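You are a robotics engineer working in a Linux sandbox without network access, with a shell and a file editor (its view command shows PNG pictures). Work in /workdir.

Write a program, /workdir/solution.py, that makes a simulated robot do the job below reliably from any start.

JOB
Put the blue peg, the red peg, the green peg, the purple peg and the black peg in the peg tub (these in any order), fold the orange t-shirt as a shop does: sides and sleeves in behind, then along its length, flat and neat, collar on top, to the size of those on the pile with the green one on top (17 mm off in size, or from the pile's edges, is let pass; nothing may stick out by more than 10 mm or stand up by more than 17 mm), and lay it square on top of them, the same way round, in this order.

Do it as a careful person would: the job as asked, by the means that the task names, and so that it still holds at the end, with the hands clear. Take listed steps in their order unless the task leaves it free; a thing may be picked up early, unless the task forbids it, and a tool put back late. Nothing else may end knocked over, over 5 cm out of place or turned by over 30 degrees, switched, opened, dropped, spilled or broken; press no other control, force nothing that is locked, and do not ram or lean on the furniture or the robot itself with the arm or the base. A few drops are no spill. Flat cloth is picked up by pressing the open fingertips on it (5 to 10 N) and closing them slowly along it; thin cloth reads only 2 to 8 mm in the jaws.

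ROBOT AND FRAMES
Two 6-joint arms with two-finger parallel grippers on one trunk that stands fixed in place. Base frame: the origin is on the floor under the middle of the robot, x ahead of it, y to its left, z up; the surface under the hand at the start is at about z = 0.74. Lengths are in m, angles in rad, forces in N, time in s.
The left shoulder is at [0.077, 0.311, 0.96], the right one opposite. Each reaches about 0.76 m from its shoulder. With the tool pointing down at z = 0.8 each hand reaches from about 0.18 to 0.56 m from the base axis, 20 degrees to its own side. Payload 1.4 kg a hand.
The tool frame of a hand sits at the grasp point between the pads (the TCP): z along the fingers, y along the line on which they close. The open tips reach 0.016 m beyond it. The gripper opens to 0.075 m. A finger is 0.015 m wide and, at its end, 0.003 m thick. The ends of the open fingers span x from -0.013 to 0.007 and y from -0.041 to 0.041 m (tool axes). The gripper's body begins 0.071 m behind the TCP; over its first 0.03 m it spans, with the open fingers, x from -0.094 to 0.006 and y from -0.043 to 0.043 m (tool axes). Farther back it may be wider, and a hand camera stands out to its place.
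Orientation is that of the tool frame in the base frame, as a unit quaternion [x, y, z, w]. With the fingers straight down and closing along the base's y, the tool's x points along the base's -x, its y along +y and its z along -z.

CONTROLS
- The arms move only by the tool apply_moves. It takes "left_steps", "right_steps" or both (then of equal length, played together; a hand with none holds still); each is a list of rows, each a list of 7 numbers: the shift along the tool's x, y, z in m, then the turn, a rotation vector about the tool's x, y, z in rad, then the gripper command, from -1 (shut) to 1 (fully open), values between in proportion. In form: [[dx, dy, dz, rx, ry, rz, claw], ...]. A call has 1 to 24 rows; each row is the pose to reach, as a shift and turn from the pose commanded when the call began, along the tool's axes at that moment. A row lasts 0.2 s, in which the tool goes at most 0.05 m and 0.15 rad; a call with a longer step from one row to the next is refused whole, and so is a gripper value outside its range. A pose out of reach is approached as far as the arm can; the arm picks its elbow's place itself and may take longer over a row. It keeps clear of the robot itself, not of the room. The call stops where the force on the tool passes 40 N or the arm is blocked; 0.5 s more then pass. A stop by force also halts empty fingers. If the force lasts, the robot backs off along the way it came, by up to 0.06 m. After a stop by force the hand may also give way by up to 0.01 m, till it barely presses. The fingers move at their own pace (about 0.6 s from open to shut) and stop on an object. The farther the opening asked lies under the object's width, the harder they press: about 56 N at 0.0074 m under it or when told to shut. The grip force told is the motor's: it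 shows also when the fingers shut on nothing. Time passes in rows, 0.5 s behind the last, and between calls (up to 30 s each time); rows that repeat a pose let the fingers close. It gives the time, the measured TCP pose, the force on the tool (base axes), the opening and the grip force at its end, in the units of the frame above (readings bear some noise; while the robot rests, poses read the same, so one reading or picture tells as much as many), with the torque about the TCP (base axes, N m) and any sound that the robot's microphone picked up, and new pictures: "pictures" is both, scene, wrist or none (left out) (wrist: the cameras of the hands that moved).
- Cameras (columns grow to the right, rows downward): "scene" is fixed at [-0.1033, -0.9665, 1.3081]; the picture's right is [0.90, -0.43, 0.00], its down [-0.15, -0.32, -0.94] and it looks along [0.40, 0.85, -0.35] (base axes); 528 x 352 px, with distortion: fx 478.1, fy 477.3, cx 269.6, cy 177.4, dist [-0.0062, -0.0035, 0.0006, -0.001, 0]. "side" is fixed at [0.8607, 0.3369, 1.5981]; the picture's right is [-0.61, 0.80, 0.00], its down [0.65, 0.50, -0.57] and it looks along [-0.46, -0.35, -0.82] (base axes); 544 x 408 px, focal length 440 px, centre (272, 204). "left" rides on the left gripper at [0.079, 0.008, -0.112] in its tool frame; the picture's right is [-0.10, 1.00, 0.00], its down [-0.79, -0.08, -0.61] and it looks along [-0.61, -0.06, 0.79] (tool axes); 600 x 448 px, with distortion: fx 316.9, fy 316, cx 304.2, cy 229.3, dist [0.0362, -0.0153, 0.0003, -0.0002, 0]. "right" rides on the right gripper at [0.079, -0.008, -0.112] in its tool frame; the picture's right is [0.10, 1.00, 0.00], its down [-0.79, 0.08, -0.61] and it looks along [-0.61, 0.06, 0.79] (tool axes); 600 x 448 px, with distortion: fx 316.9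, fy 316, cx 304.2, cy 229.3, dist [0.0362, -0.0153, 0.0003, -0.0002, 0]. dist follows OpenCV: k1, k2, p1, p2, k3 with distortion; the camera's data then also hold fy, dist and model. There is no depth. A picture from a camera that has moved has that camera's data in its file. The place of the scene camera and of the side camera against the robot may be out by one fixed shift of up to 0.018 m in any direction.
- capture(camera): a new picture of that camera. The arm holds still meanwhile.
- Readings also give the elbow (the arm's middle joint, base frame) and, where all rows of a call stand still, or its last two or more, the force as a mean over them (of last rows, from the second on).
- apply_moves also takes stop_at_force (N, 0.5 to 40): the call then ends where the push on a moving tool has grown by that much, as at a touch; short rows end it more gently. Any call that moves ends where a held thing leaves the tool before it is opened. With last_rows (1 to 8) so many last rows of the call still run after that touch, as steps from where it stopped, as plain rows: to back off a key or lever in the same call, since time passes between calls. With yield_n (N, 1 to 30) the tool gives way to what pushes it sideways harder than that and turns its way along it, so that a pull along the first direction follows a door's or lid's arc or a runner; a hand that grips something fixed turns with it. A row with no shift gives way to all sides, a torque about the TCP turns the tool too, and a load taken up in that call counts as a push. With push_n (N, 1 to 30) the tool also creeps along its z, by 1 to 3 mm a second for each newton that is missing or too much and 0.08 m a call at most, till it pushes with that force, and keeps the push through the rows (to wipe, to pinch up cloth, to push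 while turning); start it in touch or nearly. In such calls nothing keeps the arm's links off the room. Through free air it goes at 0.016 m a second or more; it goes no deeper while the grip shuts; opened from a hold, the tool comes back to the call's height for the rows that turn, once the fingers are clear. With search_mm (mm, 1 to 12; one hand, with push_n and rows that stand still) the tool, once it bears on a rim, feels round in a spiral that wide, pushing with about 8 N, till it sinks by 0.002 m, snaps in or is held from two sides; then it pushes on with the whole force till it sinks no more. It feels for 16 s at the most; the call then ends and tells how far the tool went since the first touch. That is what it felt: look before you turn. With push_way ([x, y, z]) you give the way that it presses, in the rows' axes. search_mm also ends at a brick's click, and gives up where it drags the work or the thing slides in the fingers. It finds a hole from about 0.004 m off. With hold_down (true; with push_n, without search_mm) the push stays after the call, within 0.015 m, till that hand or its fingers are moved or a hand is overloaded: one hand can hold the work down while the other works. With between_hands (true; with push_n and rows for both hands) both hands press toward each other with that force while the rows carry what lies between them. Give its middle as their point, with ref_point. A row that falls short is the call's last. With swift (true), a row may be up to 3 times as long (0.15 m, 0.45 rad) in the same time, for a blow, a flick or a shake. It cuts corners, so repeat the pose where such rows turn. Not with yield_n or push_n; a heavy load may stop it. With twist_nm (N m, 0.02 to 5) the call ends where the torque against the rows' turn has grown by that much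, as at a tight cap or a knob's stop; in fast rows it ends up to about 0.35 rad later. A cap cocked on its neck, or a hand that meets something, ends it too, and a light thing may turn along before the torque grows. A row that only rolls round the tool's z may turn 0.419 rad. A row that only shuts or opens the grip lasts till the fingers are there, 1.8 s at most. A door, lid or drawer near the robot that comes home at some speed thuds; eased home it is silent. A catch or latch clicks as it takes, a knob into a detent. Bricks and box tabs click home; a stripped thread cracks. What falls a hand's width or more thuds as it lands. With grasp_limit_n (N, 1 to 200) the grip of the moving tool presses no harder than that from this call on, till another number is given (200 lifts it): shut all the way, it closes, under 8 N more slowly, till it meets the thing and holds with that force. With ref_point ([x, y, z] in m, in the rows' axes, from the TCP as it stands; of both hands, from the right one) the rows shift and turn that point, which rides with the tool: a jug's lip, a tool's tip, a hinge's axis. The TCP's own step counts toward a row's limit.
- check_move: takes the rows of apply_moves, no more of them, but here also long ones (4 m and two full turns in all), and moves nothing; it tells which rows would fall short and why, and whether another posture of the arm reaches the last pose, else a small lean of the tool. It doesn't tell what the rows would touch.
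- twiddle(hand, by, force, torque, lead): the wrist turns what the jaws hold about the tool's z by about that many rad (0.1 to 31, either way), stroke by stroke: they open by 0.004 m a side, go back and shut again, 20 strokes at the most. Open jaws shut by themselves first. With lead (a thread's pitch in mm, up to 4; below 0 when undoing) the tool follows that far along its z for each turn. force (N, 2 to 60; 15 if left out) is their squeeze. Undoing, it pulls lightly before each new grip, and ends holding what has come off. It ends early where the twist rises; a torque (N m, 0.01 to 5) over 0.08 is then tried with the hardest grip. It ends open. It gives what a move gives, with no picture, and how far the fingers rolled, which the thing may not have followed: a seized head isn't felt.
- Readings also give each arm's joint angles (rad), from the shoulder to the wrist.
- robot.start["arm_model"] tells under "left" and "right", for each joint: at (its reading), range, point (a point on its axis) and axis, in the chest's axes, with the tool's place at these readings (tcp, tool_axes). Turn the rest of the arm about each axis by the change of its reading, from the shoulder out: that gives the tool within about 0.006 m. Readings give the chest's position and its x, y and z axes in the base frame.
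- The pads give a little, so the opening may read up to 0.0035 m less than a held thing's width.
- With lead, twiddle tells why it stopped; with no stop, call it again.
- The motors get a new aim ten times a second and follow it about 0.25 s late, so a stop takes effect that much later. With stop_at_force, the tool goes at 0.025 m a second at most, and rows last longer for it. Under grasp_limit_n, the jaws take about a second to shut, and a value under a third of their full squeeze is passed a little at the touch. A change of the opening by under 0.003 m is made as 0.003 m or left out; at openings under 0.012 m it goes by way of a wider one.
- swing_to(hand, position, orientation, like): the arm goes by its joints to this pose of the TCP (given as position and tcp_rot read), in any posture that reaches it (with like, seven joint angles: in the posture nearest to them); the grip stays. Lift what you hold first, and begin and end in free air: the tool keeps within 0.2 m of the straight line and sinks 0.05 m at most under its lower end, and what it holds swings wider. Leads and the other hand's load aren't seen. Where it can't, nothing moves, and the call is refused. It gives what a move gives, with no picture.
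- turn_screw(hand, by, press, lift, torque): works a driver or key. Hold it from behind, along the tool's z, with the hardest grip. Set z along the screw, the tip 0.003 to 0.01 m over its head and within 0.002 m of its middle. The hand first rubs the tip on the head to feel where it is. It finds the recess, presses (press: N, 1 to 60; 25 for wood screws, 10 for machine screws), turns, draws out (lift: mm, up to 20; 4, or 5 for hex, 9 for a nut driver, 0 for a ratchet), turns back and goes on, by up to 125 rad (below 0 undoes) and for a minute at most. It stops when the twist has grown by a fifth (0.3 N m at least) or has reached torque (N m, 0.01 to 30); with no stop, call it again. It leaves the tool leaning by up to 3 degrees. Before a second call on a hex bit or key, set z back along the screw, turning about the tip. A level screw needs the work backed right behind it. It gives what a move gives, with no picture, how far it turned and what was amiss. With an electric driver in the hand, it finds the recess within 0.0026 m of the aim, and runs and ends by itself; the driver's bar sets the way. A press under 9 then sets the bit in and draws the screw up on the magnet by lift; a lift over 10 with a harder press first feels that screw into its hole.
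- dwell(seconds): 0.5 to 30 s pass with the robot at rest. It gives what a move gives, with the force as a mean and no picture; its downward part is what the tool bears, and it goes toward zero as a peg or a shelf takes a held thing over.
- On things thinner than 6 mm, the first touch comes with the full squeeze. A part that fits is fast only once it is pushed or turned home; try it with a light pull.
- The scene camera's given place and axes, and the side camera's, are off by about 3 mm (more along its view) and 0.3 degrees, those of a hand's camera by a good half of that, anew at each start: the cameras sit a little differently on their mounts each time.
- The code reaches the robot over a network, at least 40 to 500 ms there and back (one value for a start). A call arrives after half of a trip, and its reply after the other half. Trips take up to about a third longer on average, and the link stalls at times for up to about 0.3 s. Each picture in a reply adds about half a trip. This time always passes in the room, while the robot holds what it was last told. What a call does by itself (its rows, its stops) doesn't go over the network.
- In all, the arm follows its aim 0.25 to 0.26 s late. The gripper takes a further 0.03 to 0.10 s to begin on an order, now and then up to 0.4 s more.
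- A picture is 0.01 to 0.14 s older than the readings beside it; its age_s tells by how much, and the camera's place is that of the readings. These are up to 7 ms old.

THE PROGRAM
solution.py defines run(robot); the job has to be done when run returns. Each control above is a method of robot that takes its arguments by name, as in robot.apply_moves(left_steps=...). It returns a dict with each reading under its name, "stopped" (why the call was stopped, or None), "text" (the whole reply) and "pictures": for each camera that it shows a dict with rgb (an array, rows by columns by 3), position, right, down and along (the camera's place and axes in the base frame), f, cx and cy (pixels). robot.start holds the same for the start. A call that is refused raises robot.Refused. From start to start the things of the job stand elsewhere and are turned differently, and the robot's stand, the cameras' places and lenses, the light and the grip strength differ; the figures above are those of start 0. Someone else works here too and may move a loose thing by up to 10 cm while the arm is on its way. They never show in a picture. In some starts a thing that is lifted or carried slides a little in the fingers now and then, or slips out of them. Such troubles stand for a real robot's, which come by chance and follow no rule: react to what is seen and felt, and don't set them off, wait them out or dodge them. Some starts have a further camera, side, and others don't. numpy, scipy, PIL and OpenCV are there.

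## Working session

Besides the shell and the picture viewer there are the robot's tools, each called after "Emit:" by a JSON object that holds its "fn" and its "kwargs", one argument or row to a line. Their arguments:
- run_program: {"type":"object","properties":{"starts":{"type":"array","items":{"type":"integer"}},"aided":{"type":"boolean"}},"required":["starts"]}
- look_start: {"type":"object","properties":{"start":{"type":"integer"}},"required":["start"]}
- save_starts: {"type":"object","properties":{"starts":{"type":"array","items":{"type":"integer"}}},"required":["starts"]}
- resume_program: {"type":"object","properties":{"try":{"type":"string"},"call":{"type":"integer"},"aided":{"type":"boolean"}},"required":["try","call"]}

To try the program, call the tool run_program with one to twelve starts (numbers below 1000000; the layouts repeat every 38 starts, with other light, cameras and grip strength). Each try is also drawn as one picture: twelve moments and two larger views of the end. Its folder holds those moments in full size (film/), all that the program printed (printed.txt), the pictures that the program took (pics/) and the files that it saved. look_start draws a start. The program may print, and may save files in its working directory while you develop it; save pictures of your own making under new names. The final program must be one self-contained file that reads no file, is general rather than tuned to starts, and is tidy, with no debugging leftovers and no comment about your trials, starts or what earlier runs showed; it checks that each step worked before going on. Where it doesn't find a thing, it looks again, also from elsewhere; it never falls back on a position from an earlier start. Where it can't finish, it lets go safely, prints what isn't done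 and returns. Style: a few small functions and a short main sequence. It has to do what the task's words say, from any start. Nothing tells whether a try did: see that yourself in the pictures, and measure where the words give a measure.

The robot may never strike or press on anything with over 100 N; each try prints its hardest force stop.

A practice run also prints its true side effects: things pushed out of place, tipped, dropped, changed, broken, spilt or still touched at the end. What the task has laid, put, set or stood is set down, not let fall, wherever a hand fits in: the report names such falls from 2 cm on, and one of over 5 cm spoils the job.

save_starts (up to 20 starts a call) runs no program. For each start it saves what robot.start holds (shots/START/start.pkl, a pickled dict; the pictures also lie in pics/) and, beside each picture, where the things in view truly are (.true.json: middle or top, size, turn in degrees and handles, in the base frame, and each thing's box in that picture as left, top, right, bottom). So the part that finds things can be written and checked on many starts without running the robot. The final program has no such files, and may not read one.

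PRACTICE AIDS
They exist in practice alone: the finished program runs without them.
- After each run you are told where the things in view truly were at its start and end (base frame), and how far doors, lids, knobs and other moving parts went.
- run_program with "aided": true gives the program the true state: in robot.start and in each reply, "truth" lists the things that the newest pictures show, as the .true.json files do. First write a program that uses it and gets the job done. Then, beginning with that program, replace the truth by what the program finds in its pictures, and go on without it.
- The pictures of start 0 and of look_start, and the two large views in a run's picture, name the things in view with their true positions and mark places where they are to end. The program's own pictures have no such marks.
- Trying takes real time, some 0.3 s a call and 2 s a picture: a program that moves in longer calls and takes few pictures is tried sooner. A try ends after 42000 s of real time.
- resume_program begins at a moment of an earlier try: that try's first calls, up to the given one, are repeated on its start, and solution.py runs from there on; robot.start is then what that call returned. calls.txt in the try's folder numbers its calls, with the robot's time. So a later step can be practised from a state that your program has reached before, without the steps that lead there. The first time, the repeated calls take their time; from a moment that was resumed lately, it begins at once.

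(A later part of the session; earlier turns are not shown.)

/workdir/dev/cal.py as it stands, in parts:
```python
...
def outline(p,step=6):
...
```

```bash
cd /workdir; cat > dev/base.py <<'E'
import numpy as np
import cv2
from scipy.optimize import least_squares
from scipy.spatial.transform import Rotation

rad = np.radians
TABLE = 0.74
UP = np.array([0.0, 0.0, 1.0])
TIP = np.array([-0.003, 0.0, 0.016])            # middle of the fingertips, tool frame
JOINTS = [0, 1, 3, 4, 5, 6]                     # the readings that belong to real joints
DEAD_BAND = rad([0.3, 1.25, 1.05, 1.35, 0.75, 1.05])   # how far friction makes each joint trail
STIFFNESS = np.array([80.0, 80.0, 80.0, 10.0, 10.0, 10.0])
OPEN = 0.075


class Failed(Exception):
    pass


def rot(v):
    return cv2.Rodrigues(np.asarray(v, float))[0]


def rotvec(R):
    return Rotation.from_matrix(R).as_rotvec()


def heading(a):
    return np.array([np.cos(a), np.sin(a), 0.0])


def angle(v):
    return np.arctan2(v[1], v[0])


def wrap(a, period=2 * np.pi):
    return (a + period / 2) % period - period / 2


def at(p, z):
    return np.array([p[0], p[1], z])


def pointing(yaw, tilt=0.0, side=0.0):
    """Fingers down and closing across the heading yaw; tilt swings the tips along it, side to its left."""
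    return rot(yaw * UP) @ rot([side, 0, 0]) @ rot([0, -tilt, 0]) @ np.diag([-1.0, 1.0, -1.0])


class Arm:
    """Kinematics of one arm. Poses are those of the fingertips, corrected for the joints' offsets."""

    def __init__(self, start, name):
        model, chest = start["arm_model"][name], np.array(start["chest position"])
        self.name = name
        self.home = np.array(model["at"])[JOINTS]
        self.limits = np.array(model["range"])[JOINTS]
        self.points = np.array(model["point"])[JOINTS] + chest
        self.axes = np.array(model["axis"])[JOINTS]
        self.axes /= np.linalg.norm(self.axes, axis=1, keepdims=True)
        self.tcp = np.array(model["tcp"]) + chest
        self.frame = Rotation.from_matrix(np.array(model["tool_axes"]).T).as_matrix()
        self.offset, self.mount = np.zeros(6), np.zeros(6)
        self.trail = np.zeros(6)
        self.read(start)
        self.sync()
        self.gap = OPEN if self.opening > 0.012 else 0.0

    def read(self, reply):
        self.q = np.array(reply[self.name + "_joint angles"])[JOINTS]
        self.opening = reply[self.name + "_opening"]
        self.force = np.array(reply[self.name + "_contact_force"])
        self.reading = (np.array(reply[self.name + "_position"]),
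                        Rotation.from_quat(reply[self.name + "_tcp_rot"]).as_matrix())

    def sync(self):
        self.command, self.aim = self.reading, self.q + self.offset
        self.trail = np.zeros(6)

    def chain(self, q):
        """Fingertip pose and Jacobian."""
        R, t, points, axes = np.eye(3), np.zeros(3), np.empty((6, 3)), np.empty((6, 3))
        for j in range(6):
            points[j], axes[j] = R @ self.points[j] + t, R @ self.axes[j]
            turn = rot(self.axes[j] * (q[j] - self.home[j]))
            t = t + R @ (self.points[j] - turn @ self.points[j])
            R = R @ turn
        tip = R @ (self.tcp + self.frame @ TIP) + t
        return tip, R @ self.frame, np.vstack([np.cross(axes, tip - points).T, axes.T])

    def pose(self):
        return self.chain(self.q + self.offset)[:2]

    def goal(self):
        return self.chain(self.aim)[:2]

    def bearing(self, p):
        return angle(np.asarray(p)[:2] - self.points[0, :2])

    def span(self, p):
        return np.linalg.norm(np.asarray(p)[:2] - self.points[0, :2])

    def solve(self, p, R, q=None, margin=0.07):
        """Joint angles for a pose, and by how much they miss it."""
        if q is None:
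            a = self.bearing(p)
            roll = wrap(angle(R[:, 1]) - np.pi / 2 - a)
            q = np.array([a * self.axes[0, 2], 0.8, 1.2, 1.0, 1.57, roll * self.axes[5, 2]])
        low, high = self.limits[:, 0] + margin, self.limits[:, 1] - margin
        low[2] = max(low[2], 0.40)
        for _ in range(30):
            q = np.clip(q, low, high)
            tip, frame, J = self.chain(q)
            miss = np.r_[p - tip, 0.15 * cv2.Rodrigues(R @ frame.T)[0].ravel()]
            J[3:] *= 0.15
            push = J.T @ miss
            J[:, ((q <= low) & (push < 0)) | ((q >= high) & (push > 0))] = 0
            step = np.linalg.solve(J.T @ J + 1e-4 * np.eye(6), J.T @ miss)
            if np.abs(step).max() < 3e-4:
                break
            q = q + step * min(1.0, 0.5 / np.abs(step).max())
        return np.clip(q, low, high), np.linalg.norm(miss)

    def reaches(self, p, R):
        return self.solve(p, R, margin=0.12)[1] < 1e-3

    def line(self, p, R=None, gap=None, press=0.0, pace=0.03):
        """Steps (joints, gap, press) along a straight line from the last planned pose."""
        p0, R0 = self.goal()
        turn = rotvec(R0.T @ (R0 if R is None else R))
        count = int(max(1, np.ceil(np.linalg.norm(p - p0) / pace), np.ceil(np.linalg.norm(turn) / 0.11)))
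        self.gap = self.gap if gap is None else gap
        steps = []
        for s in np.arange(1, count + 1) / count:
            self.aim = self.solve(p0 + s * (p - p0), R0 @ rot(s * turn), self.aim)[0]
            steps.append((self.aim, self.gap, press))
        return steps

    def swing(self, p, R, gap=None):
        """Steps through joint space, which cannot run into a joint's limit."""
        q0, self.aim = self.aim, self.solve(p, R)[0]
        self.gap = self.gap if gap is None else gap
        p0, R0 = self.chain(q0)[:2]
        count = int(max(np.linalg.norm(p - p0) / 0.04, np.abs(self.aim - q0).max() / 0.13)) + 1
        steps = []
        for s in np.arange(1, count + 1) / count:
            q = q0 + s * (self.aim - q0)
            tip, frame = self.chain(q)[:2]
            floor = p0[2] + s * (p[2] - p0[2])
            steps.append((q if tip[2] > floor - 0.005 else self.solve(at(tip, floor), frame, q)[0], self.gap, 0.0))
        return steps

    def stay(self, count=1, gap=None, press=0.0):
        self.gap = self.gap if gap is None else gap
        return [(self.aim, self.gap, press)] * count

    def commands(self, steps):
        """TCP commands that lead the joints by their friction and add the wanted downward push."""
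        out, before, last = [], self.q, self.command
        for q, gap, press in steps:
            want = q - self.offset
            self.trail = np.clip(self.trail + (want - before) / rad(0.25), -1, 1)
            before = want
            load = -press * self.chain(q)[2][2] / STIFFNESS
            lead = np.where(np.abs(load) > rad(0.3), np.sign(load), 0) if press < 0 else self.trail
            q_cmd = np.clip(want + DEAD_BAND * lead + load, self.limits[:, 0] + 0.01, self.limits[:, 1] - 0.01)
            tip, R = self.chain(q_cmd)[:2]
            p, turn = tip - R @ TIP, rotvec(last[1].T @ R)
            count = int(max(np.linalg.norm(p - last[0]) / 0.049, np.linalg.norm(turn) / 0.148)) + 1
            for s in np.arange(1, count + 1) / count:
                out.append((last[0] + s * (p - last[0]), last[1] @ rot(s * turn), 2 * gap / OPEN - 1))
            last = p, R
        return out


class Picture:
    """One camera picture with its place, corrected by the arm's calibration for a hand camera."""

    def __init__(self, data, arm=None):
        self.rgb, self.arm = data["rgb"], arm
        self.K = np.array([[data["f"], 0, data["cx"]], [0, data.get("fy", data["f"]), data["cy"]], [0, 0, 1.0]])
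        self.dist = np.array(data.get("dist", np.zeros(5)), float)
        self.told = np.array(data["position"], float), np.array([data["right"], data["down"], data["along"]]).T
        if arm:
            self.q = arm.q
            tip, R = arm.chain(self.q)[:2]
            self.local = R.T @ (self.told[0] - tip), R.T @ self.told[1]

    def place(self, offset=None, mount=None):
        if not self.arm:
            return self.told
        offset, mount = (self.arm.offset, self.arm.mount) if offset is None else (offset, mount)
        tip, R = self.arm.chain(self.q + offset)[:2]
        return tip + R @ (self.local[0] + mount[:3]), R @ rot(mount[3:]) @ self.local[1]

    def rays(self, pixels):
        flat = cv2.undistortPoints(np.asarray(pixels, float).reshape(-1, 1, 2), self.K, self.dist)[:, 0]
        rays = np.c_[flat, np.ones(len(flat))]
        return rays / np.linalg.norm(rays, axis=1, keepdims=True)

    def ground(self, pixels, z):
        c, R = self.place()
        d = self.rays(pixels) @ R.T
        return c + d * ((z - c[2]) / np.minimum(d[:, 2], -1e-3))[:, None]

    def project(self, points):
        c, R = self.place()
        local = (np.atleast_2d(points) - c) @ R
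        flat = local[:, :2] / np.maximum(local[:, 2:], 1e-4)
        r2 = (flat ** 2).sum(1, keepdims=True)
        pixels = flat * (1 + self.dist[0] * r2 + self.dist[1] * r2 ** 2) * self.K.diagonal()[:2] + self.K[:2, 2]
        return np.where(r2 < 2, pixels, -1e4)


class Rig:
    """Both arms and their cameras."""

    def __init__(self, robot):
        self.robot = robot
        self.left, self.right = Arm(robot.start, "left"), Arm(robot.start, "right")
        self.arms = {"left": self.left, "right": self.right}

    def move(self, plans, **options):
        """Plays a list of steps for one arm or both; tells whether they ran to their end."""
        rows = {arm: arm.commands(steps) for arm, steps in plans.items()}
        count = max(map(len, rows.values()))
        rows = {arm: r + r[-1:] * (count - len(r)) for arm, r in rows.items()}
        size = -(-count // -(-count // 24))
        for i in range(0, count, size):
            args = {}
            for arm, r in rows.items():
                p0, R0 = arm.command
                args[arm.name + "_steps"] = [[*(R0.T @ (p - p0)).tolist(), *rotvec(R0.T @ R).tolist(), float(claw)]
                                             for p, R, claw in r[i:i + size]]
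                arm.command = r[i:i + size][-1][:2]
            reply = self.robot.apply_moves(**args, **options)
            for arm in self.arms.values():
                arm.read(reply)
            if reply["stopped"]:
                for arm in rows:
                    arm.sync()
                return False
        return True

    def look(self, name):
        return Picture(self.robot.capture(camera=name)["pictures"][name], self.arms.get(name))


# The shirt's outline as it lies open: distance from the hem, and from the middle line.
HALF = np.array([[0.0, 0.166], [0.267, 0.166], [0.2505, 0.2045], [0.3444, 0.2615], [0.4028, 0.1653],
                 [0.4424, 0.0674], [0.4536, 0.0543], [0.4428, 0.0311], [0.439, 0.0]])
OUTLINE = np.vstack([HALF, HALF[-2::-1] * [1, -1]])
CLOTH = TABLE + 0.002


def placed(pose, points, z=CLOTH):
    """Points given in the frame of a pose (x, y, yaw), in the base frame."""
    points = np.asarray(points, float)
    origin = np.array([pose[0], pose[1], z])
    return origin + points[..., :1] * heading(pose[2]) + points[..., 1:2] * heading(pose[2] + np.pi / 2)


def local(pose, points):
    d = np.asarray(points)[..., :2] - np.asarray(pose[:2])
    return np.stack([d @ heading(pose[2])[:2], d @ heading(pose[2] + np.pi / 2)[:2]], -1)


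def is_orange(rgb):
    r, g, b = np.moveaxis(rgb.astype(np.float32) + 1, -1, 0)
    hue = (g - b) / np.maximum(r - b, 1)
    return (r - b > 0.42 * r) & (hue > 0.15) & (hue < 0.55) & (r > 70)


def shirt_edge(pic, every=6):
    """Pixels at which orange cloth meets bare table."""
    smooth = cv2.GaussianBlur(pic.rgb.astype(np.float32), (0, 0), 0.8)
    mask = cv2.morphologyEx(is_orange(smooth).astype(np.uint8), cv2.MORPH_OPEN, np.ones((3, 3)))
    found, across = [np.zeros((0, 2))], np.arange(-5, 7.01, 0.5)
    for c in cv2.findContours(mask, cv2.RETR_EXTERNAL, cv2.CHAIN_APPROX_NONE)[0]:
        if cv2.contourArea(c) < 1500:
            continue
        c = c[:, 0].astype(np.float32)
        t = np.roll(c, -4, 0) - np.roll(c, 4, 0)
        n = (np.c_[-t[:, 1], t[:, 0]] / (np.linalg.norm(t, axis=1, keepdims=True) + 1e-6))[::every]
        c = c[::every]
        xy = (c[:, None] + n[:, None] * across[:, None]).astype(np.float32)
        v = cv2.remap(smooth, xy[..., 0], xy[..., 1], cv2.INTER_LINEAR)
        warm = v[..., 0] - v[..., 2]
        ok = (v[:, -1, 2] > 90) & (warm[:, -1] < 0.3 * v[:, -1, 0]) & (warm[:, 0] > 0.42 * v[:, 0, 0] + 10)
        share = np.clip((warm[ok] - warm[ok, -1:]) / np.maximum(warm[ok, :1] - warm[ok, -1:], 1), 0, 1)
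        found.append(c[ok] + n[ok] * (across[0] - 0.25 + 0.5 * share.sum(1, keepdims=True)))
    pixels = np.vstack(found)
    if len(pixels):
        pixels = pixels[(pic.rays(pixels) @ pic.place()[1].T)[:, 2] < -0.5]
    return pixels


def nearest_side(points, polygon):
    """For each point, the index of the nearest side of a polygon and the distance to it."""
    d = np.roll(polygon, -1, 0) - polygon
    t = np.clip(((points[:, None] - polygon) * d).sum(2) / (d * d).sum(1), 0, 1)
    gap = np.linalg.norm(points[:, None] - polygon - t[..., None] * d, axis=2)
    return gap.argmin(1), gap.min(1)


def calibrate(pics, shirt):
    """Fits the joint offsets and camera mounts of the arms, and the shirt's pose, to its outline."""
    views = [(p, e, p.rays(e)) for p in pics for e in [shirt_edge(p)] if len(e) > 15]
    arms = list({p.arm.name: p.arm for p, _, _ in views}.values())
    spread = np.r_[rad([1.0, 0.7, 1.2, 1.8, 2.0, 2.5]), [0.002] * 3, rad([0.3] * 3)]
    tips = {a: np.mean([a.chain(p.q)[2][:3] for p, _, _ in views if p.arm is a], 0) for a in arms}

    def misfit(x, sides):
        corners = placed(x[:3], OUTLINE)
        parts = dict(zip(arms, x[3:].reshape(-1, 12)))
        out = []
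        for (pic, _, rays), k in zip(views, sides):
            c, R = pic.place(parts[pic.arm][:6], parts[pic.arm][6:])
            n = np.cross(corners - c, np.roll(corners, -1, 0) - c)
            n /= np.linalg.norm(n, axis=1, keepdims=True)
            out.append(pic.K[0, 0] * (n[k] * (rays @ R.T)).sum(1))
        return np.concatenate(out)

    def cost(x, sides, scale):
        e = misfit(x, sides)
        priors = [np.r_[v / spread, tips[a] @ v[:6] / 0.003] for a, v in zip(arms, x[3:].reshape(-1, 12))]
        return np.concatenate([0.3 * e / (1 + (e / scale) ** 2) ** 0.3] + priors)

    x = np.concatenate([shirt] + [np.r_[a.offset, a.mount] for a in arms])
    for scale in (20, 8, 3, 1.5, 1.5):
        sides = [nearest_side(local(x[:3], p.ground(e, CLOTH)), OUTLINE)[0] for p, e, _ in views]
        x = least_squares(cost, x, args=(sides, scale), x_scale=0.01, max_nfev=6).x
        for arm, v in zip(arms, x[3:].reshape(-1, 12)):
            arm.aim = arm.aim + v[:6] - arm.offset
            arm.offset, arm.mount = v[:6], v[6:]
    return x[:3], np.median(np.abs(misfit(x, sides)))
E
cat > dev/harness.py <<'E'


# ---------------------------------------------------------------- development harness
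import os, pickle, time, traceback
np.set_printoptions(precision=4, suppress=True, linewidth=170)
T0 = time.time()
LOGF = []
def say(*a):
    with open('dev.txt', 'a') as f:
        print('[%5.1f|%4.0f]' % (Spy.t, time.time() - T0), *a, file=f)
class Spy:
    t = 0.0
    def __init__(s, robot):
        s.r = robot; s.start = robot.start; s.Refused = robot.Refused; s.n = 0; s.log = []; s.truth = robot.start.get('truth')
    def __getattr__(s, name):
        f = getattr(s.r, name)
        def call(**kw):
            r = f(**kw); s.n += 1
            Spy.t = r.get('t', Spy.t); s.truth = r.get('truth', s.truth)
            if r.get('stopped'): say('STOPPED', s.n, r['stopped'])
            s.log.append((name, kw, {k: v for k, v in r.items() if k != 'pictures'}))
            return r
        return call
def start_no():
    import re
    m = re.search(r'start(\d+)', os.getcwd()); return int(m.group(1)) if m else 0
def true_thing(robot, name):
    return [t for t in robot.truth if name in t['name']][0]
def true_shirt(robot):
    c = np.array(true_thing(robot, 'orange')['own_corners'])[:, :2]
    v = (c[1] - c[0]) + (c[2] - c[3]); return np.r_[(c[0] + c[1]) / 2, angle(v) - np.pi / 2]
def show(rig, arm, tag=''):
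    p, R = arm.pose(); g, G = arm.goal()
    say('#%d' % rig.robot.n, tag, arm.name[0], 'tip', p, 'err', ((p - g) * 1000).round(1), np.degrees(rotvec(R @ G.T)).round(1), 'F', arm.force, 'open', arm.opening)
SNAP = [0]
def snap(rig, name, tag=''):
    pic = rig.look(name); SNAP[0] += 1
    cv2.imwrite('s%02d_%s_%s.jpg' % (SNAP[0], tag, name), pic.rgb[..., ::-1], [1, 93])
    return pic
def ortho(pic, z=0.745, x=(0.15, 0.8), y=(-0.6, 0.15), res=0.0015):
    X, Y = np.meshgrid(np.arange(x[1], x[0], -res), np.arange(y[1], y[0], -res), indexing='ij')
    uv = pic.project(np.c_[X.ravel(), Y.ravel(), np.full(X.size, z)]).reshape(*X.shape, 2).astype(np.float32)
    return cv2.remap(pic.rgb[..., ::-1].copy(), uv[..., 0], uv[..., 1], cv2.INTER_LINEAR)
def run(robot):
    spy = Spy(robot)
    try:
        experiment(spy)
    except Exception:
        say(traceback.format_exc()); print(traceback.format_exc()[-600:])
    finally:
        pickle.dump((robot.start, spy.log), open('log.pkl', 'wb'))
E
cat > dev/t1.py <<'E'
exec(open('/workdir/dev/base.py').read())
import pickle,time,itertools
np.set_printoptions(precision=4, suppress=True, linewidth=170)
for i in (2,9,12,24,28):
    d=f'/workdir/runs/005_start{i}'; st=pickle.load(open(d+'/start.pkl','rb')); L=pickle.load(open(d+'/log.pkl','rb'))
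    c=np.array([t for t in st['truth'] if 'orange' in t['name']][0]['own_corners'])[:,:2]
    v=(c[1]-c[0])+(c[2]-c[3]); tr=np.r_[(c[0]+c[1])/2,angle(v)-np.pi/2]
    for sub in (slice(0,4),slice(4,8),slice(8,12),slice(0,16)):
        arm=Arm(st,'right'); P=[]
        for tag,cmd,r in L:
            if 'right' in r.get('pictures',{}): arm.read(r); P.append(Picture(r['pictures']['right'],arm))
        t=time.time(); sh,e=calibrate(P[sub],tr+[0.02,-0.02,0.03]); t=time.time()-t
        dist=np.concatenate([nearest_side(local(sh,p.ground(shirt_edge(p),CLOTH)),OUTLINE)[1] for p in P])*1000
        print(i,'t %.1f'%t,'e %.2f'%e,((sh-tr)*[1000,1000,57.3]).round(1),np.degrees(arm.offset).round(1),'all views mm',np.percentile(dist,[50,90]).round(1))
    q,m=arm.solve(np.array([.5,-.4,.75]),pointing(0.3,0.3,0.2)); print(q,m,arm.chain(q)[1][:,2])
E
python3 dev/t1.py
```

```text
2 t 0.4 e 0.59 [-12.    3.2   1.1] [-0.4 -0.2  0.5 -1.1 -1.8 -3.5] all views mm [ 5.  12.2]
2 t 0.3 e 0.51 [ 8.3 -9.5 -1. ] [ 1.  -1.   0.7 -1.6  2.3 -1.4] all views mm [ 2.8 10.9]
2 t 0.3 e 0.73 [ 1.  -0.7  1.2] [ 0.3 -1.2  0.6 -1.6  0.3 -3.3] all views mm [ 3.7 11.8]
2 t 1.3 e 0.98 [ 5.9 -2.4  0.2] [ 0.3 -0.2  0.7 -2.7  0.5 -2.6] all views mm [1.7 6.5]
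[-0.3095  0.8956  1.4082  0.6958  1.24   -0.5555] 1.5931567703027654e-05 [ 0.2263  0.2686 -0.9363]
9 t 0.3 e 0.24 [ 2.2 -7.1  1.5] [-0.1  0.2 -0.  -0.  -0.1  0.4] all views mm [ 3.6 10.2]
9 t 0.3 e 0.32 [-1.2  1.9  0.3] [-0.1 -0.4  0.6 -0.3  0.   1.6] all views mm [2.2 7.1]
9 t 0.3 e 0.29 [-3.6 -3.5 -0.3] [ 0.6 -0.3  0.9 -0.2  1.8  2.6] all views mm [1.5 4.9]
9 t 1.3 e 0.68 [-5.6 -2.3 -0.3] [ 0.3 -0.5  1.2 -0.2  1.1  2.3] all views mm [1.3 4.4]
[-0.3093  0.8954  1.4084  0.6958  1.24   -0.5552] 1.5930755890726146e-05 [ 0.2263  0.2686 -0.9363]
12 t 0.3 e 0.39 [-2.8 -2.5  0.9] [ 1.  -0.2 -0.2 -0.2  1.9 -2.9] all views mm [1.5 3.6]
12 t 0.3 e 0.45 [-0.1 -3.5  0.4] [ 1.2 -0.4  0.3 -0.9  2.7 -2.4] all views mm [1.4 3.5]
12 t 0.3 e 0.61 [-11.   -8.1   0.7] [ 1.2 -0.6  0.4  0.1  2.2 -3. ] all views mm [1.9 5.5]
12 t 1.3 e 0.61 [-2.6 -1.7  0. ] [ 1.1 -0.4  0.7 -1.   2.5 -2.3] all views mm [1.  2.9]
[-0.3095  0.8959  1.4077  0.6961  1.2401 -0.5553] 1.5962245534876303e-05 [ 0.2263  0.2686 -0.9363]
24 t 0.3 e 0.40 [ 0.3 -6.   1.4] [ 0.6 -0.4  0.2 -1.3  1.3 -3.2] all views mm [2.1 6.5]
24 t 0.3 e 0.47 [2.2 0.6 0.5] [ 0.5 -0.3 -0.1 -1.2  0.9 -2.7] all views mm [2. 6.]
24 t 0.3 e 0.39 [ 7.9 -1.9  1.1] [ 0.9 -0.4  0.2 -2.1  1.7 -3.1] all views mm [1.8 6.1]
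24 t 1.3 e 0.68 [ 3.8 -1.2  0.5] [ 0.8 -0.3  0.5 -2.   1.7 -2.5] all views mm [1.4 4.2]
[-0.3092  0.8956  1.407   0.6972  1.2401 -0.5553] 1.5838764695964255e-05 [ 0.2263  0.2686 -0.9363]
28 t 0.3 e 0.46 [-0.6  3.8  0.5] [ 0.2  0.3 -0.1  0.1  0.6 -0.7] all views mm [2.  7.1]
28 t 0.3 e 0.30 [ 0.2  6.9 -1. ] [ 0.6 -0.2  0.1 -0.2  1.4  0.8] all views mm [1.9 6.8]
28 t 0.3 e 0.38 [-3.9 -3.5  0. ] [ 1.3 -0.3  0.7  0.1  2.9  1. ] all views mm [1.9 5.1]
28 t 1.2 e 0.77 [-5.8  1.4 -0.3] [ 0.8 -0.6  1.4 -0.5  1.9  0.5] all views mm [1.4 3.5]
[-0.3093  0.895   1.4098  0.695   1.2399 -0.5553] 1.6008071450786456e-05 [ 0.2263  0.2686 -0.9363]
```

```bash
cd /workdir; python3 - <<'E'
s=open('dev/base.py').read()
s=s.replace("""            lead = np.where(np.abs(load) > rad(0.3), np.sign(load), 0) if press < 0 else self.trail
            q_cmd = np.clip(want + DEAD_BAND * lead + load,""","""            q_cmd = np.clip(want + DEAD_BAND * self.trail + load,""")
open('dev/base.py','w').write(s)
E
cat > dev/x_common.py <<'E'

def survey(rig, arm, sh):
    pics = []
    for uv, z, roll, tilt in [((0.06, 0.0), 1.03, 0, 8), ((0.2, 0.14), 0.95, -60, 10), ((0.08, -0.1), 0.86, 0, -5), ((0.22, -0.16), 0.96, 60, 10)]:
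        p = placed(sh, uv, z); a = arm.bearing(p)
        R = pointing(a, rad(tilt)); R = R @ rot([0, 0, -rad(roll)])
        rig.move({arm: arm.swing(p, R) + arm.stay(1)}); show(rig, arm, 'survey')
        pics.append(rig.look(arm.name))
    return pics
def lean(arm, p, yaw, side=0.0, least=0):
    for t in range(least, 50, 5):
        R = pointing(yaw, rad(t), side)
        if arm.reaches(at(p, CLOTH), R) and arm.reaches(at(p, CLOTH + 0.06), R): return R
    raise Failed('reach %s' % p)
def view(rig, arm, sh, tag):
    p = placed(sh, (0.07, 0.0), 1.04)
    rig.move({arm: arm.swing(p, pointing(sh[2], rad(10)), OPEN)})
    pic = snap(rig, arm.name, tag); snap(rig, 'side', tag)
    cv2.imwrite('o%02d_%s.jpg' % (SNAP[0], tag), ortho(pic))
    t = true_thing(rig.robot, 'orange'); say(tag, t['own_corners'], t['neck'], t['top_z'])
def touch(rig, arm, p, R, gap, press):
    rig.move({arm: arm.swing(at(p, CLOTH + 0.06), R, gap) + arm.line(at(p, CLOTH + 0.015), pace=0.02)}); show(rig, arm, 'hover')
    rig.move({arm: arm.line(at(p, CLOTH), pace=0.008) + arm.stay(2, press=press)}); show(rig, arm, 'touch')
E
cat > dev/x1.py <<'E'

def fold(rig, arm, sh, edge, gap, out=0.004, side=0.0, tag='', line=-0.092, peak=0.7):
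    s = np.sign(edge[1]); u = edge[0]
    p = placed(sh, (u, edge[1] - s * (gap / 2 - out)))
    free = abs(edge[1]) - abs(line) - (gap - out)
    end = placed(sh, (u, s * (abs(line) - free + 0.006)))
    R = lean(arm, p, sh[2], -s * side); R1 = lean(arm, end, sh[2], s * side)
    touch(rig, arm, p, R, gap, 4.0); snap(rig, arm.name, tag + 'touch')
    rig.move({arm: arm.stay(1, gap / 2, 4.0) + arm.stay(2, 0.0, 4.0)}); show(rig, arm, 'shut'); snap(rig, arm.name, tag + 'shut')
    h = CLOTH + peak * free + 0.005
    Rm = R @ rot(0.5 * rotvec(R.T @ R1))
    steps = arm.line(at(p + 0.05 * (end - p), CLOTH + 0.012), pace=0.015) + arm.line(at(p + 0.42 * (end - p), h), Rm, pace=0.018) + arm.line(at(p + 0.62 * (end - p), h), pace=0.018) + arm.line(at(end, CLOTH + 0.012), R1, pace=0.018)
    rig.move({arm: steps}); show(rig, arm, 'laid'); snap(rig, arm.name, tag + 'laid')
    rig.move({arm: arm.stay(1, 0.035) + arm.line(at(end + 0.015 * (end - p) / np.linalg.norm(end - p), CLOTH + 0.06), pace=0.02)})
    view(rig, arm, sh, tag)

def experiment(robot):
    rig = Rig(robot); arm = rig.right; k = (start_no() - 36) // 38
    rig.move({rig.left: rig.left.swing(np.array([0.25, 0.36, 1.0]), pointing(0))})
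    sh0 = true_shirt(robot)
    sh, e = calibrate(survey(rig, arm, sh0), sh0); say('variant', k, 'calib', (sh - sh0) * [1000, 1000, 57.3], e, np.degrees(arm.offset))
    cuff, hem = (0.305, -0.2375), (0.022, -0.166)
    if k == 0:
        p = placed(sh, (0.23, 0)); R = pointing(sh[2] + rad(20))
        touch(rig, arm, p, R, OPEN, 3.0)
        rig.move({arm: arm.line(p + [-0.03, 0.0, 0], pointing(sh[2] - rad(40)), press=3.0, pace=0.015) + arm.stay(1, press=3.0)}); show(rig, arm, 'slid'); snap(rig, 'right', 'slid')
        rig.move({arm: arm.line(at(arm.goal()[0], 0.8))}); view(rig, arm, sh, 'turned')
    if k == 1:
        p = placed(sh, (0.15, 0)); R = pointing(sh[2])
        touch(rig, arm, p, R, OPEN, 3.0)
        for d in ([-0.1, 0, 0], [0.03, 0, 0], [0.03, -0.06, 0]):
            rig.move({arm: arm.line(p + d, press=3.0, pace=0.015) + arm.stay(1, press=3.0)}); show(rig, arm, 'slid'); snap(rig, 'side', 'slid')
        rig.move({arm: arm.line(at(arm.goal()[0], 0.8))}); view(rig, arm, sh, 'slid')
    if k == 2: fold(rig, arm, sh, cuff, 0.026, tag='cuff'); fold(rig, arm, sh, hem, 0.026, tag='hem')
    if k == 3: fold(rig, arm, sh, hem, 0.026, tag='hem'); fold(rig, arm, sh, cuff, 0.026, tag='cuff')
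    if k == 4: fold(rig, arm, sh, cuff, 0.018, tag='cuff'); fold(rig, arm, sh, hem, 0.018, tag='hem')
    if k == 5: fold(rig, arm, sh, (0.21, -0.166), 0.026, tag='mid')
    if k == 6: fold(rig, arm, sh, cuff, 0.03, side=rad(30), tag='cuff'); fold(rig, arm, sh, hem, 0.03, side=rad(30), tag='hem')
    if k == 7: fold(rig, arm, sh, (0.265, -0.213), 0.026, tag='low'); fold(rig, arm, sh, (0.06, -0.166), 0.022, tag='hem')
    if k == 8: fold(rig, arm, sh, (0.34, -0.258), 0.026, tag='tip'); fold(rig, arm, sh, (0.04, -0.166), 0.03, out=0.012, tag='hem')
E
cat > dev/fake.py <<'E'
"""Kinematic stand-in for the robot, to catch slips in the code before a real try."""
import sys, pickle, json, glob, os, numpy as np
from scipy.spatial.transform import Rotation
src=open('/workdir/solution.py').read(); G={}; exec(compile(src,'solution.py','exec'),G)
class Fake:
    class Refused(Exception): pass
    def __init__(s,n):
        s.start=pickle.load(open(f'/workdir/shots/{n%38}/start.pkl','rb')); T={}
        for f in glob.glob(f'/workdir/shots/{n%38}/pics/*.true.json'):
            for t in json.load(open(f))['things']: T[t['name']]=t
        s.start['truth']=list(T.values()); s.T=T
        s.arms={h:G['Arm'](s.start,h) for h in('left','right')}; s.r={k:v for k,v in s.start.items() if k!='pictures'}
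        s.loc={h:G['Picture'](s.start['pictures'][h],s.arms[h]).local for h in s.arms}
    def apply_moves(s,**kw):
        for h,a in s.arms.items():
            rows=kw.get(h+'_steps')
            if rows is None: continue
            assert 1<=len(rows)<=24; p0,R0=a.command; last=np.zeros(3),np.eye(3)
            for r in rows:
                d,R=np.array(r[:3]),G['rot'](r[3:6]); assert np.linalg.norm(d-last[0])<=0.05 and np.linalg.norm(G['rotvec'](last[1].T@R))<=0.15 and -1<=r[6]<=1; last=d,R
                p,R=p0+R0@d,R0@R; a.aim,m=a.solve(p+R@G['TIP'],R,a.aim,0.0)
                if m>0.012: print('miss',h,p,round(m,4))
            a.command=p,R; q=np.zeros(7); q[G['JOINTS']]=a.aim; a.q=a.aim
            s.r.update({h+'_joint angles':list(q),h+'_position':list(p),h+'_tcp_rot':list(Rotation.from_matrix(R).as_quat()),h+'_opening':max(0.004,(r[6]+1)*0.0375)}); n=len(rows)
        s.r['t']+=0.2*n+0.8
        return dict(s.r)
    def capture(s,camera):
        d=dict(s.start['pictures'][camera])
        if camera in s.arms:
            a=s.arms[camera]; tip,R=a.chain(a.q)[:2]; c,C=tip+R@s.loc[camera][0],R@s.loc[camera][1]
            d.update(position=c,right=C[:,0],down=C[:,1],along=C[:,2]); pic=G['Picture'](d); cv2=G['cv2']
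            v,u=np.mgrid[:448,:600]; X=pic.ground(np.c_[u.ravel(),v.ravel()],0.742)
            l=G['local'](G['true_shirt'](type('o',(),{'truth':s.start['truth']})),X)
            m=np.zeros((1000,1000),np.uint8); cv2.fillPoly(m,[np.int32(np.round(G['OUTLINE']*1000+[200,500]))],1)
            k=cv2.remap(m,np.float32(l[:,0]*1000+200).reshape(448,600),np.float32(l[:,1]*1000+500).reshape(448,600),0)
            d['rgb']=np.where(k[...,None]>0,np.uint8([200,100,40]),np.uint8([210,205,195]))
        return {'pictures':{camera:d},'stopped':None}
for n in map(int,sys.argv[1:]):
    d=f'/tmp/fake_start{n}'; os.system(f'rm -rf {d}; mkdir -p {d}'); os.chdir(d); f=Fake(n); G['run'](f); print(n,'t',round(f.r['t']))
E
cat dev/base.py dev/harness.py dev/x_common.py dev/x1.py > solution.py; python3 dev/fake.py 36 74 112 150 188 226 264 302 340; cat /tmp/fake_start264/dev.txt | cut -c1-200
```

```text
36 t 23
74 t 28
112 t 41
150 t 41
188 t 42
226 t 25
264 t 42
302 t 39
340 t 41
[  4.2|   5] #2 survey r tip [ 0.3155 -0.1865  1.0402] err [-2.  -6.  10.2] [-0.4 -1.2  0.6] F [-0.5  0.2  0.4] open 0.075
[  6.8|   5] #4 survey r tip [ 0.4634 -0.0312  0.9461] err [ 5.9  9.3 -3.9] [ 1.4 -0.5 -0.6] F [-0.5  0.2  0.4] open 0.075
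[  9.6|   5] #6 survey r tip [ 0.3395 -0.285   0.8611] err [ 2.  -4.5  1.1] [-0.6 -1.6  0.8] F [-0.5  0.2  0.4] open 0.075
[ 12.2|   5] #8 survey r tip [ 0.476  -0.3455  0.9564] err [-1.5 -5.  -3.6] [-0.9  1.6  0.6] F [-0.5  0.2  0.4] open 0.075
[ 12.2|   5] variant 6 calib [-0.9313 -0.474   0.0635] 0.1725116888370179 [-0.0056  0.0614  0.0276  0.0156 -0.0262 -0.0842]
[ 16.4|   5] #10 hover r tip [ 0.5584 -0.4057  0.7433] err [ -3.4   1.5 -13.7] [ 1.3  1.1 -1.1] F [-0.5  0.2  0.4] open 0.03
[ 18.0|   5] #11 touch r tip [ 0.5499 -0.4112  0.7088] err [-12.   -4.  -33.2] [-2.1  2.4  1.2] F [-0.5  0.2  0.4] open 0.03
[ 19.4|   5] #13 shut r tip [ 0.5587 -0.4095  0.741 ] err [-3.1 -2.4 -1. ] [-0.8  1.3 -0.6] F [-0.5  0.2  0.4] open 0.004
[ 24.0|   6] #15 laid r tip [ 0.5571 -0.16    0.7488] err [-4.4 -0.8 -5.2] [-1.   0.6 -0.6] F [-0.5  0.2  0.4] open 0.004
[ 28.4|   6] cuff [[0.257, -0.347, 0.742], [0.258, -0.014, 0.742], [0.603, 0.072, 0.743], [0.604, -0.433, 0.743]] [0.692, -0.18, 0.742] 0.748
[ 31.6|   6] #21 hover r tip [ 0.2734 -0.3327  0.7501] err [-5.3  3.2 -6.9] [ 1.1 -0.   0.4] F [-0.5  0.2  0.4] open 0.03
[ 33.2|   6] #22 touch r tip [ 0.2852 -0.3458  0.7285] err [  6.5  -9.8 -13.5] [-2.9 -0.8  0. ] F [-0.5  0.2  0.4] open 0.03
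[ 34.6|   6] #24 shut r tip [ 0.2749 -0.3373  0.7408] err [-3.8 -1.4 -1.2] [-0.7 -0.8  1.5] F [-0.5  0.2  0.4] open 0.004
[ 38.0|   6] #26 laid r tip [ 0.2779 -0.2321  0.7534] err [-0.7 -1.1 -0.6] [-1.4  0.4 -0.4] F [-0.5  0.2  0.4] open 0.004
[ 41.8|   6] hem [[0.257, -0.347, 0.742], [0.258, -0.014, 0.742], [0.603, 0.072, 0.743], [0.604, -0.433, 0.743]] [0.692, -0.18, 0.742] 0.748
```

```bash
cd /workdir; python3 - <<'E'
s=open('dev/base.py').read()
s=s.replace("""        out, before, last = [], self.q, self.command
""","""        out, last = [], self.command
        before = self.wanted if steps[0][2] else self.q
""").replace("""            before = want
""","""            before = self.wanted = want
""").replace("""        self.command, self.aim = self.reading, self.q + self.offset
""","""        self.command, self.aim, self.wanted = self.reading, self.q + self.offset, self.q
""")
open('dev/base.py','w').write(s)
E
cat dev/base.py dev/harness.py dev/x_common.py dev/x1.py > solution.py; python3 dev/fake.py 264
```

```text
264 t 42
```

Emit:
{"fn": "run_program", "kwargs": {
  "starts": [36,74,112,150,188,226,264,302,340],
  "aided": true
}}

```text
start 36: the program ran to its end; ended at 27 s after 17 calls; force stops 0; side effects: none; picture: runs/006_start36/film.png
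truly, at the start (base frame, m): blue peg middle [0.268, 0.271, 0.748], turned 7.0 degrees; peg tub top [0.602, 0.181, 0.744], turned 141.0 degrees; red peg middle [0.256, 0.209, 0.748], turned 11.0 degrees; green peg middle [0.277, 0.062, 0.748], turned 23.0 degrees; purple peg middle [0.384, 0.262, 0.748], turned 97.0 degrees; black peg middle [0.346, 0.127, 0.748], turned 17.0 degrees; orange t-shirt middle [0.489, -0.18, 0.742], its own corners (two of the hem, then the upper outer ends) [[0.257, -0.347, 0.742], [0.258, -0.014, 0.742], [0.603, 0.072, 0.743], [0.604, -0.433, 0.743]], the middle of its top edge [0.692, -0.18, 0.742], 100% lying open; peg tub middle [0.602, 0.181, 0.77], turned -129.0 degrees
truly, at the end (base frame, m): blue peg middle [0.268, 0.271, 0.748], turned 7.0 degrees; peg tub top [0.602, 0.181, 0.744], turned 141.0 degrees; red peg middle [0.256, 0.209, 0.748], turned 11.0 degrees; green peg middle [0.277, 0.062, 0.748], turned 23.0 degrees; purple peg middle [0.384, 0.262, 0.748], turned 97.0 degrees; black peg middle [0.346, 0.127, 0.748], turned 17.0 degrees; orange t-shirt middle [0.454, -0.184, 0.745], its own corners (two of the hem, then the upper outer ends) [[0.266, -0.325, 0.742], [0.279, -0.004, 0.742], [0.616, 0.025, 0.742], [0.453, -0.427, 0.742]], the middle of its top edge [0.62, -0.24, 0.742], 85% lying open

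start 74: the program ran to its end; ended at 28 s after 21 calls; force stops 0; side effects: none; picture: runs/006_start74/film.png
truly, at the start (base frame, m): blue peg middle [0.268, 0.271, 0.748], turned 7.0 degrees; peg tub top [0.602, 0.181, 0.744], turned 141.0 degrees; red peg middle [0.256, 0.209, 0.748], turned 11.0 degrees; green peg middle [0.277, 0.062, 0.748], turned 23.0 degrees; purple peg middle [0.384, 0.262, 0.748], turned 97.0 degrees; black peg middle [0.346, 0.127, 0.748], turned 17.0 degrees; orange t-shirt middle [0.489, -0.18, 0.742], its own corners (two of the hem, then the upper outer ends) [[0.257, -0.347, 0.742], [0.258, -0.014, 0.742], [0.603, 0.072, 0.743], [0.604, -0.433, 0.743]], the middle of its top edge [0.692, -0.18, 0.742], 100% lying open; peg tub middle [0.602, 0.181, 0.77], turned -129.0 degrees
truly, at the end (base frame, m): blue peg middle [0.268, 0.271, 0.748], turned 7.0 degrees; peg tub top [0.602, 0.181, 0.744], turned 141.0 degrees; red peg middle [0.256, 0.209, 0.748], turned 11.0 degrees; green peg middle [0.277, 0.062, 0.748], turned 23.0 degrees; purple peg middle [0.384, 0.262, 0.748], turned 97.0 degrees; black peg middle [0.346, 0.127, 0.748], turned 17.0 degrees; orange t-shirt middle [0.481, -0.217, 0.744], its own corners (two of the hem, then the upper outer ends) [[0.288, -0.396, 0.742], [0.283, -0.064, 0.742], [0.544, 0.041, 0.743], [0.594, -0.455, 0.741]], the middle of its top edge [0.664, -0.198, 0.742], 93% lying open

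start 112: the program ran to its end; ended at 46 s after 31 calls; force stops 0; side effects: none; picture: runs/006_start112/film.png
truly, at the start (base frame, m): blue peg middle [0.268, 0.271, 0.748], turned 7.0 degrees; peg tub top [0.602, 0.181, 0.744], turned 141.0 degrees; red peg middle [0.256, 0.209, 0.748], turned 11.0 degrees; green peg middle [0.277, 0.062, 0.748], turned 23.0 degrees; purple peg middle [0.384, 0.262, 0.748], turned 97.0 degrees; black peg middle [0.346, 0.127, 0.748], turned 17.0 degrees; orange t-shirt middle [0.489, -0.18, 0.742], its own corners (two of the hem, then the upper outer ends) [[0.257, -0.347, 0.742], [0.258, -0.014, 0.742], [0.603, 0.072, 0.743], [0.604, -0.433, 0.743]], the middle of its top edge [0.692, -0.18, 0.742], 100% lying open; peg tub middle [0.602, 0.181, 0.77], turned -129.0 degrees
truly, at the end (base frame, m): blue peg middle [0.268, 0.271, 0.748], turned 7.0 degrees; peg tub top [0.602, 0.181, 0.744], turned 141.0 degrees; red peg middle [0.256, 0.209, 0.748], turned 11.0 degrees; green peg middle [0.277, 0.062, 0.748], turned 23.0 degrees; purple peg middle [0.384, 0.262, 0.748], turned 97.0 degrees; black peg middle [0.346, 0.127, 0.748], turned 17.0 degrees; orange t-shirt middle [0.488, -0.16, 0.745], its own corners (two of the hem, then the upper outer ends) [[0.259, -0.279, 0.746], [0.264, -0.017, 0.742], [0.607, 0.06, 0.742], [0.535, -0.192, 0.762]], the middle of its top edge [0.69, -0.193, 0.742], 80% lying open

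start 150: the program ran to its end; ended at 52 s after 31 calls; force stops 0; side effects: none; picture: runs/006_start150/film.png
truly, at the start (base frame, m): blue peg middle [0.268, 0.271, 0.748], turned 7.0 degrees; peg tub top [0.602, 0.181, 0.744], turned 141.0 degrees; red peg middle [0.256, 0.209, 0.748], turned 11.0 degrees; green peg middle [0.277, 0.062, 0.748], turned 23.0 degrees; purple peg middle [0.384, 0.262, 0.748], turned 97.0 degrees; black peg middle [0.346, 0.127, 0.748], turned 17.0 degrees; orange t-shirt middle [0.489, -0.18, 0.742], its own corners (two of the hem, then the upper outer ends) [[0.258, -0.347, 0.742], [0.258, -0.014, 0.742], [0.603, 0.072, 0.743], [0.604, -0.432, 0.743]], the middle of its top edge [0.692, -0.18, 0.742], 100% lying open; peg tub middle [0.602, 0.181, 0.77], turned -129.0 degrees
truly, at the end (base frame, m): blue peg middle [0.268, 0.271, 0.748], turned 7.0 degrees; peg tub top [0.602, 0.181, 0.744], turned 141.0 degrees; red peg middle [0.256, 0.209, 0.748], turned 11.0 degrees; green peg middle [0.277, 0.062, 0.748], turned 23.0 degrees; purple peg middle [0.384, 0.262, 0.748], turned 97.0 degrees; black peg middle [0.346, 0.127, 0.748], turned 17.0 degrees; orange t-shirt middle [0.481, -0.159, 0.744], its own corners (two of the hem, then the upper outer ends) [[0.26, -0.246, 0.757], [0.252, -0.021, 0.742], [0.599, 0.068, 0.742], [0.558, -0.152, 0.758]], the middle of its top edge [0.684, -0.185, 0.742], 83% lying open

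start 188: the program ran to its end; ended at 43 s after 31 calls; force stops 0; side effects: none; picture: runs/006_start188/film.png
truly, at the start (base frame, m): blue peg middle [0.268, 0.271, 0.748], turned 7.0 degrees; peg tub top [0.602, 0.181, 0.744], turned 141.0 degrees; red peg middle [0.256, 0.209, 0.748], turned 11.0 degrees; green peg middle [0.277, 0.062, 0.748], turned 23.0 degrees; purple peg middle [0.384, 0.262, 0.748], turned 97.0 degrees; black peg middle [0.346, 0.127, 0.748], turned 17.0 degrees; orange t-shirt middle [0.489, -0.18, 0.742], its own corners (two of the hem, then the upper outer ends) [[0.258, -0.347, 0.742], [0.258, -0.014, 0.742], [0.603, 0.072, 0.743], [0.604, -0.432, 0.743]], the middle of its top edge [0.692, -0.18, 0.742], 100% lying open; peg tub middle [0.602, 0.181, 0.77], turned -129.0 degrees
truly, at the end (base frame, m): blue peg middle [0.268, 0.271, 0.748], turned 7.0 degrees; peg tub top [0.602, 0.181, 0.744], turned 141.0 degrees; red peg middle [0.256, 0.209, 0.748], turned 11.0 degrees; green peg middle [0.277, 0.062, 0.748], turned 23.0 degrees; purple peg middle [0.384, 0.262, 0.748], turned 97.0 degrees; black peg middle [0.346, 0.127, 0.748], turned 17.0 degrees; orange t-shirt middle [0.49, -0.157, 0.746], its own corners (two of the hem, then the upper outer ends) [[0.298, -0.317, 0.747], [0.26, -0.02, 0.742], [0.603, 0.066, 0.742], [0.554, -0.186, 0.767]], the middle of its top edge [0.691, -0.185, 0.742], 80% lying open

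start 226: the program ran to its end; ended at 30 s after 20 calls; force stops 0; side effects: none; picture: runs/006_start226/film.png
truly, at the start (base frame, m): blue peg middle [0.268, 0.271, 0.748], turned 7.0 degrees; peg tub top [0.602, 0.181, 0.744], turned 141.0 degrees; red peg middle [0.256, 0.209, 0.748], turned 11.0 degrees; green peg middle [0.277, 0.062, 0.748], turned 23.0 degrees; purple peg middle [0.384, 0.262, 0.748], turned 97.0 degrees; black peg middle [0.346, 0.127, 0.748], turned 17.0 degrees; orange t-shirt middle [0.489, -0.18, 0.742], its own corners (two of the hem, then the upper outer ends) [[0.257, -0.347, 0.742], [0.258, -0.014, 0.742], [0.603, 0.072, 0.743], [0.604, -0.433, 0.743]], the middle of its top edge [0.692, -0.18, 0.742], 100% lying open; peg tub middle [0.602, 0.181, 0.77], turned -129.0 degrees
truly, at the end (base frame, m): blue peg middle [0.268, 0.271, 0.748], turned 7.0 degrees; peg tub top [0.602, 0.181, 0.744], turned 141.0 degrees; red peg middle [0.256, 0.209, 0.748], turned 11.0 degrees; green peg middle [0.277, 0.062, 0.748], turned 23.0 degrees; purple peg middle [0.384, 0.262, 0.748], turned 97.0 degrees; black peg middle [0.346, 0.127, 0.748], turned 17.0 degrees; orange t-shirt middle [0.489, -0.186, 0.742], its own corners (two of the hem, then the upper outer ends) [[0.258, -0.352, 0.742], [0.261, -0.019, 0.742], [0.6, 0.066, 0.742], [0.602, -0.437, 0.741]], the middle of its top edge [0.69, -0.185, 0.742], 100% lying open

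start 264: the program ran to its end; ended at 46 s after 31 calls; force stops 0; side effects: none; picture: runs/006_start264/film.png
truly, at the start (base frame, m): blue peg middle [0.268, 0.271, 0.748], turned 7.0 degrees; peg tub top [0.602, 0.181, 0.744], turned 141.0 degrees; red peg middle [0.256, 0.209, 0.748], turned 11.0 degrees; green peg middle [0.277, 0.062, 0.748], turned 23.0 degrees; purple peg middle [0.384, 0.262, 0.748], turned 97.0 degrees; black peg middle [0.346, 0.127, 0.748], turned 17.0 degrees; orange t-shirt middle [0.489, -0.18, 0.742], its own corners (two of the hem, then the upper outer ends) [[0.257, -0.347, 0.742], [0.258, -0.014, 0.742], [0.603, 0.072, 0.743], [0.604, -0.433, 0.743]], the middle of its top edge [0.692, -0.18, 0.742], 100% lying open; peg tub middle [0.602, 0.181, 0.77], turned -129.0 degrees
truly, at the end (base frame, m): blue peg middle [0.268, 0.271, 0.748], turned 7.0 degrees; peg tub top [0.602, 0.181, 0.744], turned 141.0 degrees; red peg middle [0.256, 0.209, 0.748], turned 11.0 degrees; green peg middle [0.277, 0.062, 0.748], turned 23.0 degrees; purple peg middle [0.384, 0.262, 0.748], turned 97.0 degrees; black peg middle [0.346, 0.127, 0.748], turned 17.0 degrees; orange t-shirt middle [0.486, -0.181, 0.742], its own corners (two of the hem, then the upper outer ends) [[0.253, -0.341, 0.744], [0.258, -0.014, 0.742], [0.603, 0.066, 0.742], [0.597, -0.43, 0.741]], the middle of its top edge [0.685, -0.181, 0.742], 100% lying open

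start 302: the program ran to its end; ended at 41 s after 31 calls; force stops 0; side effects: none; picture: runs/006_start302/film.png
truly, at the start (base frame, m): blue peg middle [0.268, 0.271, 0.748], turned 7.0 degrees; peg tub top [0.602, 0.181, 0.744], turned 141.0 degrees; red peg middle [0.256, 0.209, 0.748], turned 11.0 degrees; green peg middle [0.277, 0.062, 0.748], turned 23.0 degrees; purple peg middle [0.384, 0.262, 0.748], turned 97.0 degrees; black peg middle [0.346, 0.127, 0.748], turned 17.0 degrees; orange t-shirt middle [0.489, -0.18, 0.742], its own corners (two of the hem, then the upper outer ends) [[0.257, -0.347, 0.742], [0.258, -0.014, 0.742], [0.603, 0.072, 0.743], [0.604, -0.433, 0.743]], the middle of its top edge [0.692, -0.18, 0.742], 100% lying open; peg tub middle [0.602, 0.181, 0.77], turned -129.0 degrees
truly, at the end (base frame, m): blue peg middle [0.268, 0.271, 0.748], turned 7.0 degrees; peg tub top [0.602, 0.181, 0.744], turned 141.0 degrees; red peg middle [0.256, 0.209, 0.748], turned 11.0 degrees; green peg middle [0.277, 0.062, 0.748], turned 23.0 degrees; purple peg middle [0.384, 0.262, 0.748], turned 97.0 degrees; black peg middle [0.346, 0.127, 0.748], turned 17.0 degrees; orange t-shirt middle [0.488, -0.162, 0.745], its own corners (two of the hem, then the upper outer ends) [[0.26, -0.274, 0.747], [0.264, -0.017, 0.742], [0.605, 0.06, 0.742], [0.553, -0.255, 0.759]], the middle of its top edge [0.689, -0.194, 0.742], 80% lying open

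start 340: the program ran to its end; ended at 46 s after 31 calls; force stops 0; side effects: none; picture: runs/006_start340/film.png
truly, at the start (base frame, m): blue peg middle [0.268, 0.271, 0.748], turned 7.0 degrees; peg tub top [0.602, 0.181, 0.744], turned 141.0 degrees; red peg middle [0.256, 0.209, 0.748], turned 11.0 degrees; green peg middle [0.277, 0.062, 0.748], turned 23.0 degrees; purple peg middle [0.384, 0.262, 0.748], turned 97.0 degrees; black peg middle [0.346, 0.127, 0.748], turned 17.0 degrees; orange t-shirt middle [0.489, -0.18, 0.742], its own corners (two of the hem, then the upper outer ends) [[0.257, -0.347, 0.742], [0.258, -0.014, 0.742], [0.603, 0.072, 0.743], [0.604, -0.433, 0.743]], the middle of its top edge [0.692, -0.18, 0.742], 100% lying open; peg tub middle [0.602, 0.181, 0.77], turned -129.0 degrees
truly, at the end (base frame, m): blue peg middle [0.268, 0.271, 0.748], turned 7.0 degrees; peg tub top [0.602, 0.181, 0.744], turned 141.0 degrees; red peg middle [0.256, 0.209, 0.748], turned 11.0 degrees; green peg middle [0.277, 0.062, 0.748], turned 23.0 degrees; purple peg middle [0.384, 0.262, 0.748], turned 97.0 degrees; black peg middle [0.346, 0.127, 0.748], turned 17.0 degrees; orange t-shirt middle [0.492, -0.149, 0.745], its own corners (two of the hem, then the upper outer ends) [[0.272, -0.27, 0.747], [0.259, -0.021, 0.742], [0.604, 0.072, 0.742], [0.589, -0.129, 0.759]], the middle of its top edge [0.691, -0.18, 0.742], 78% lying open
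```

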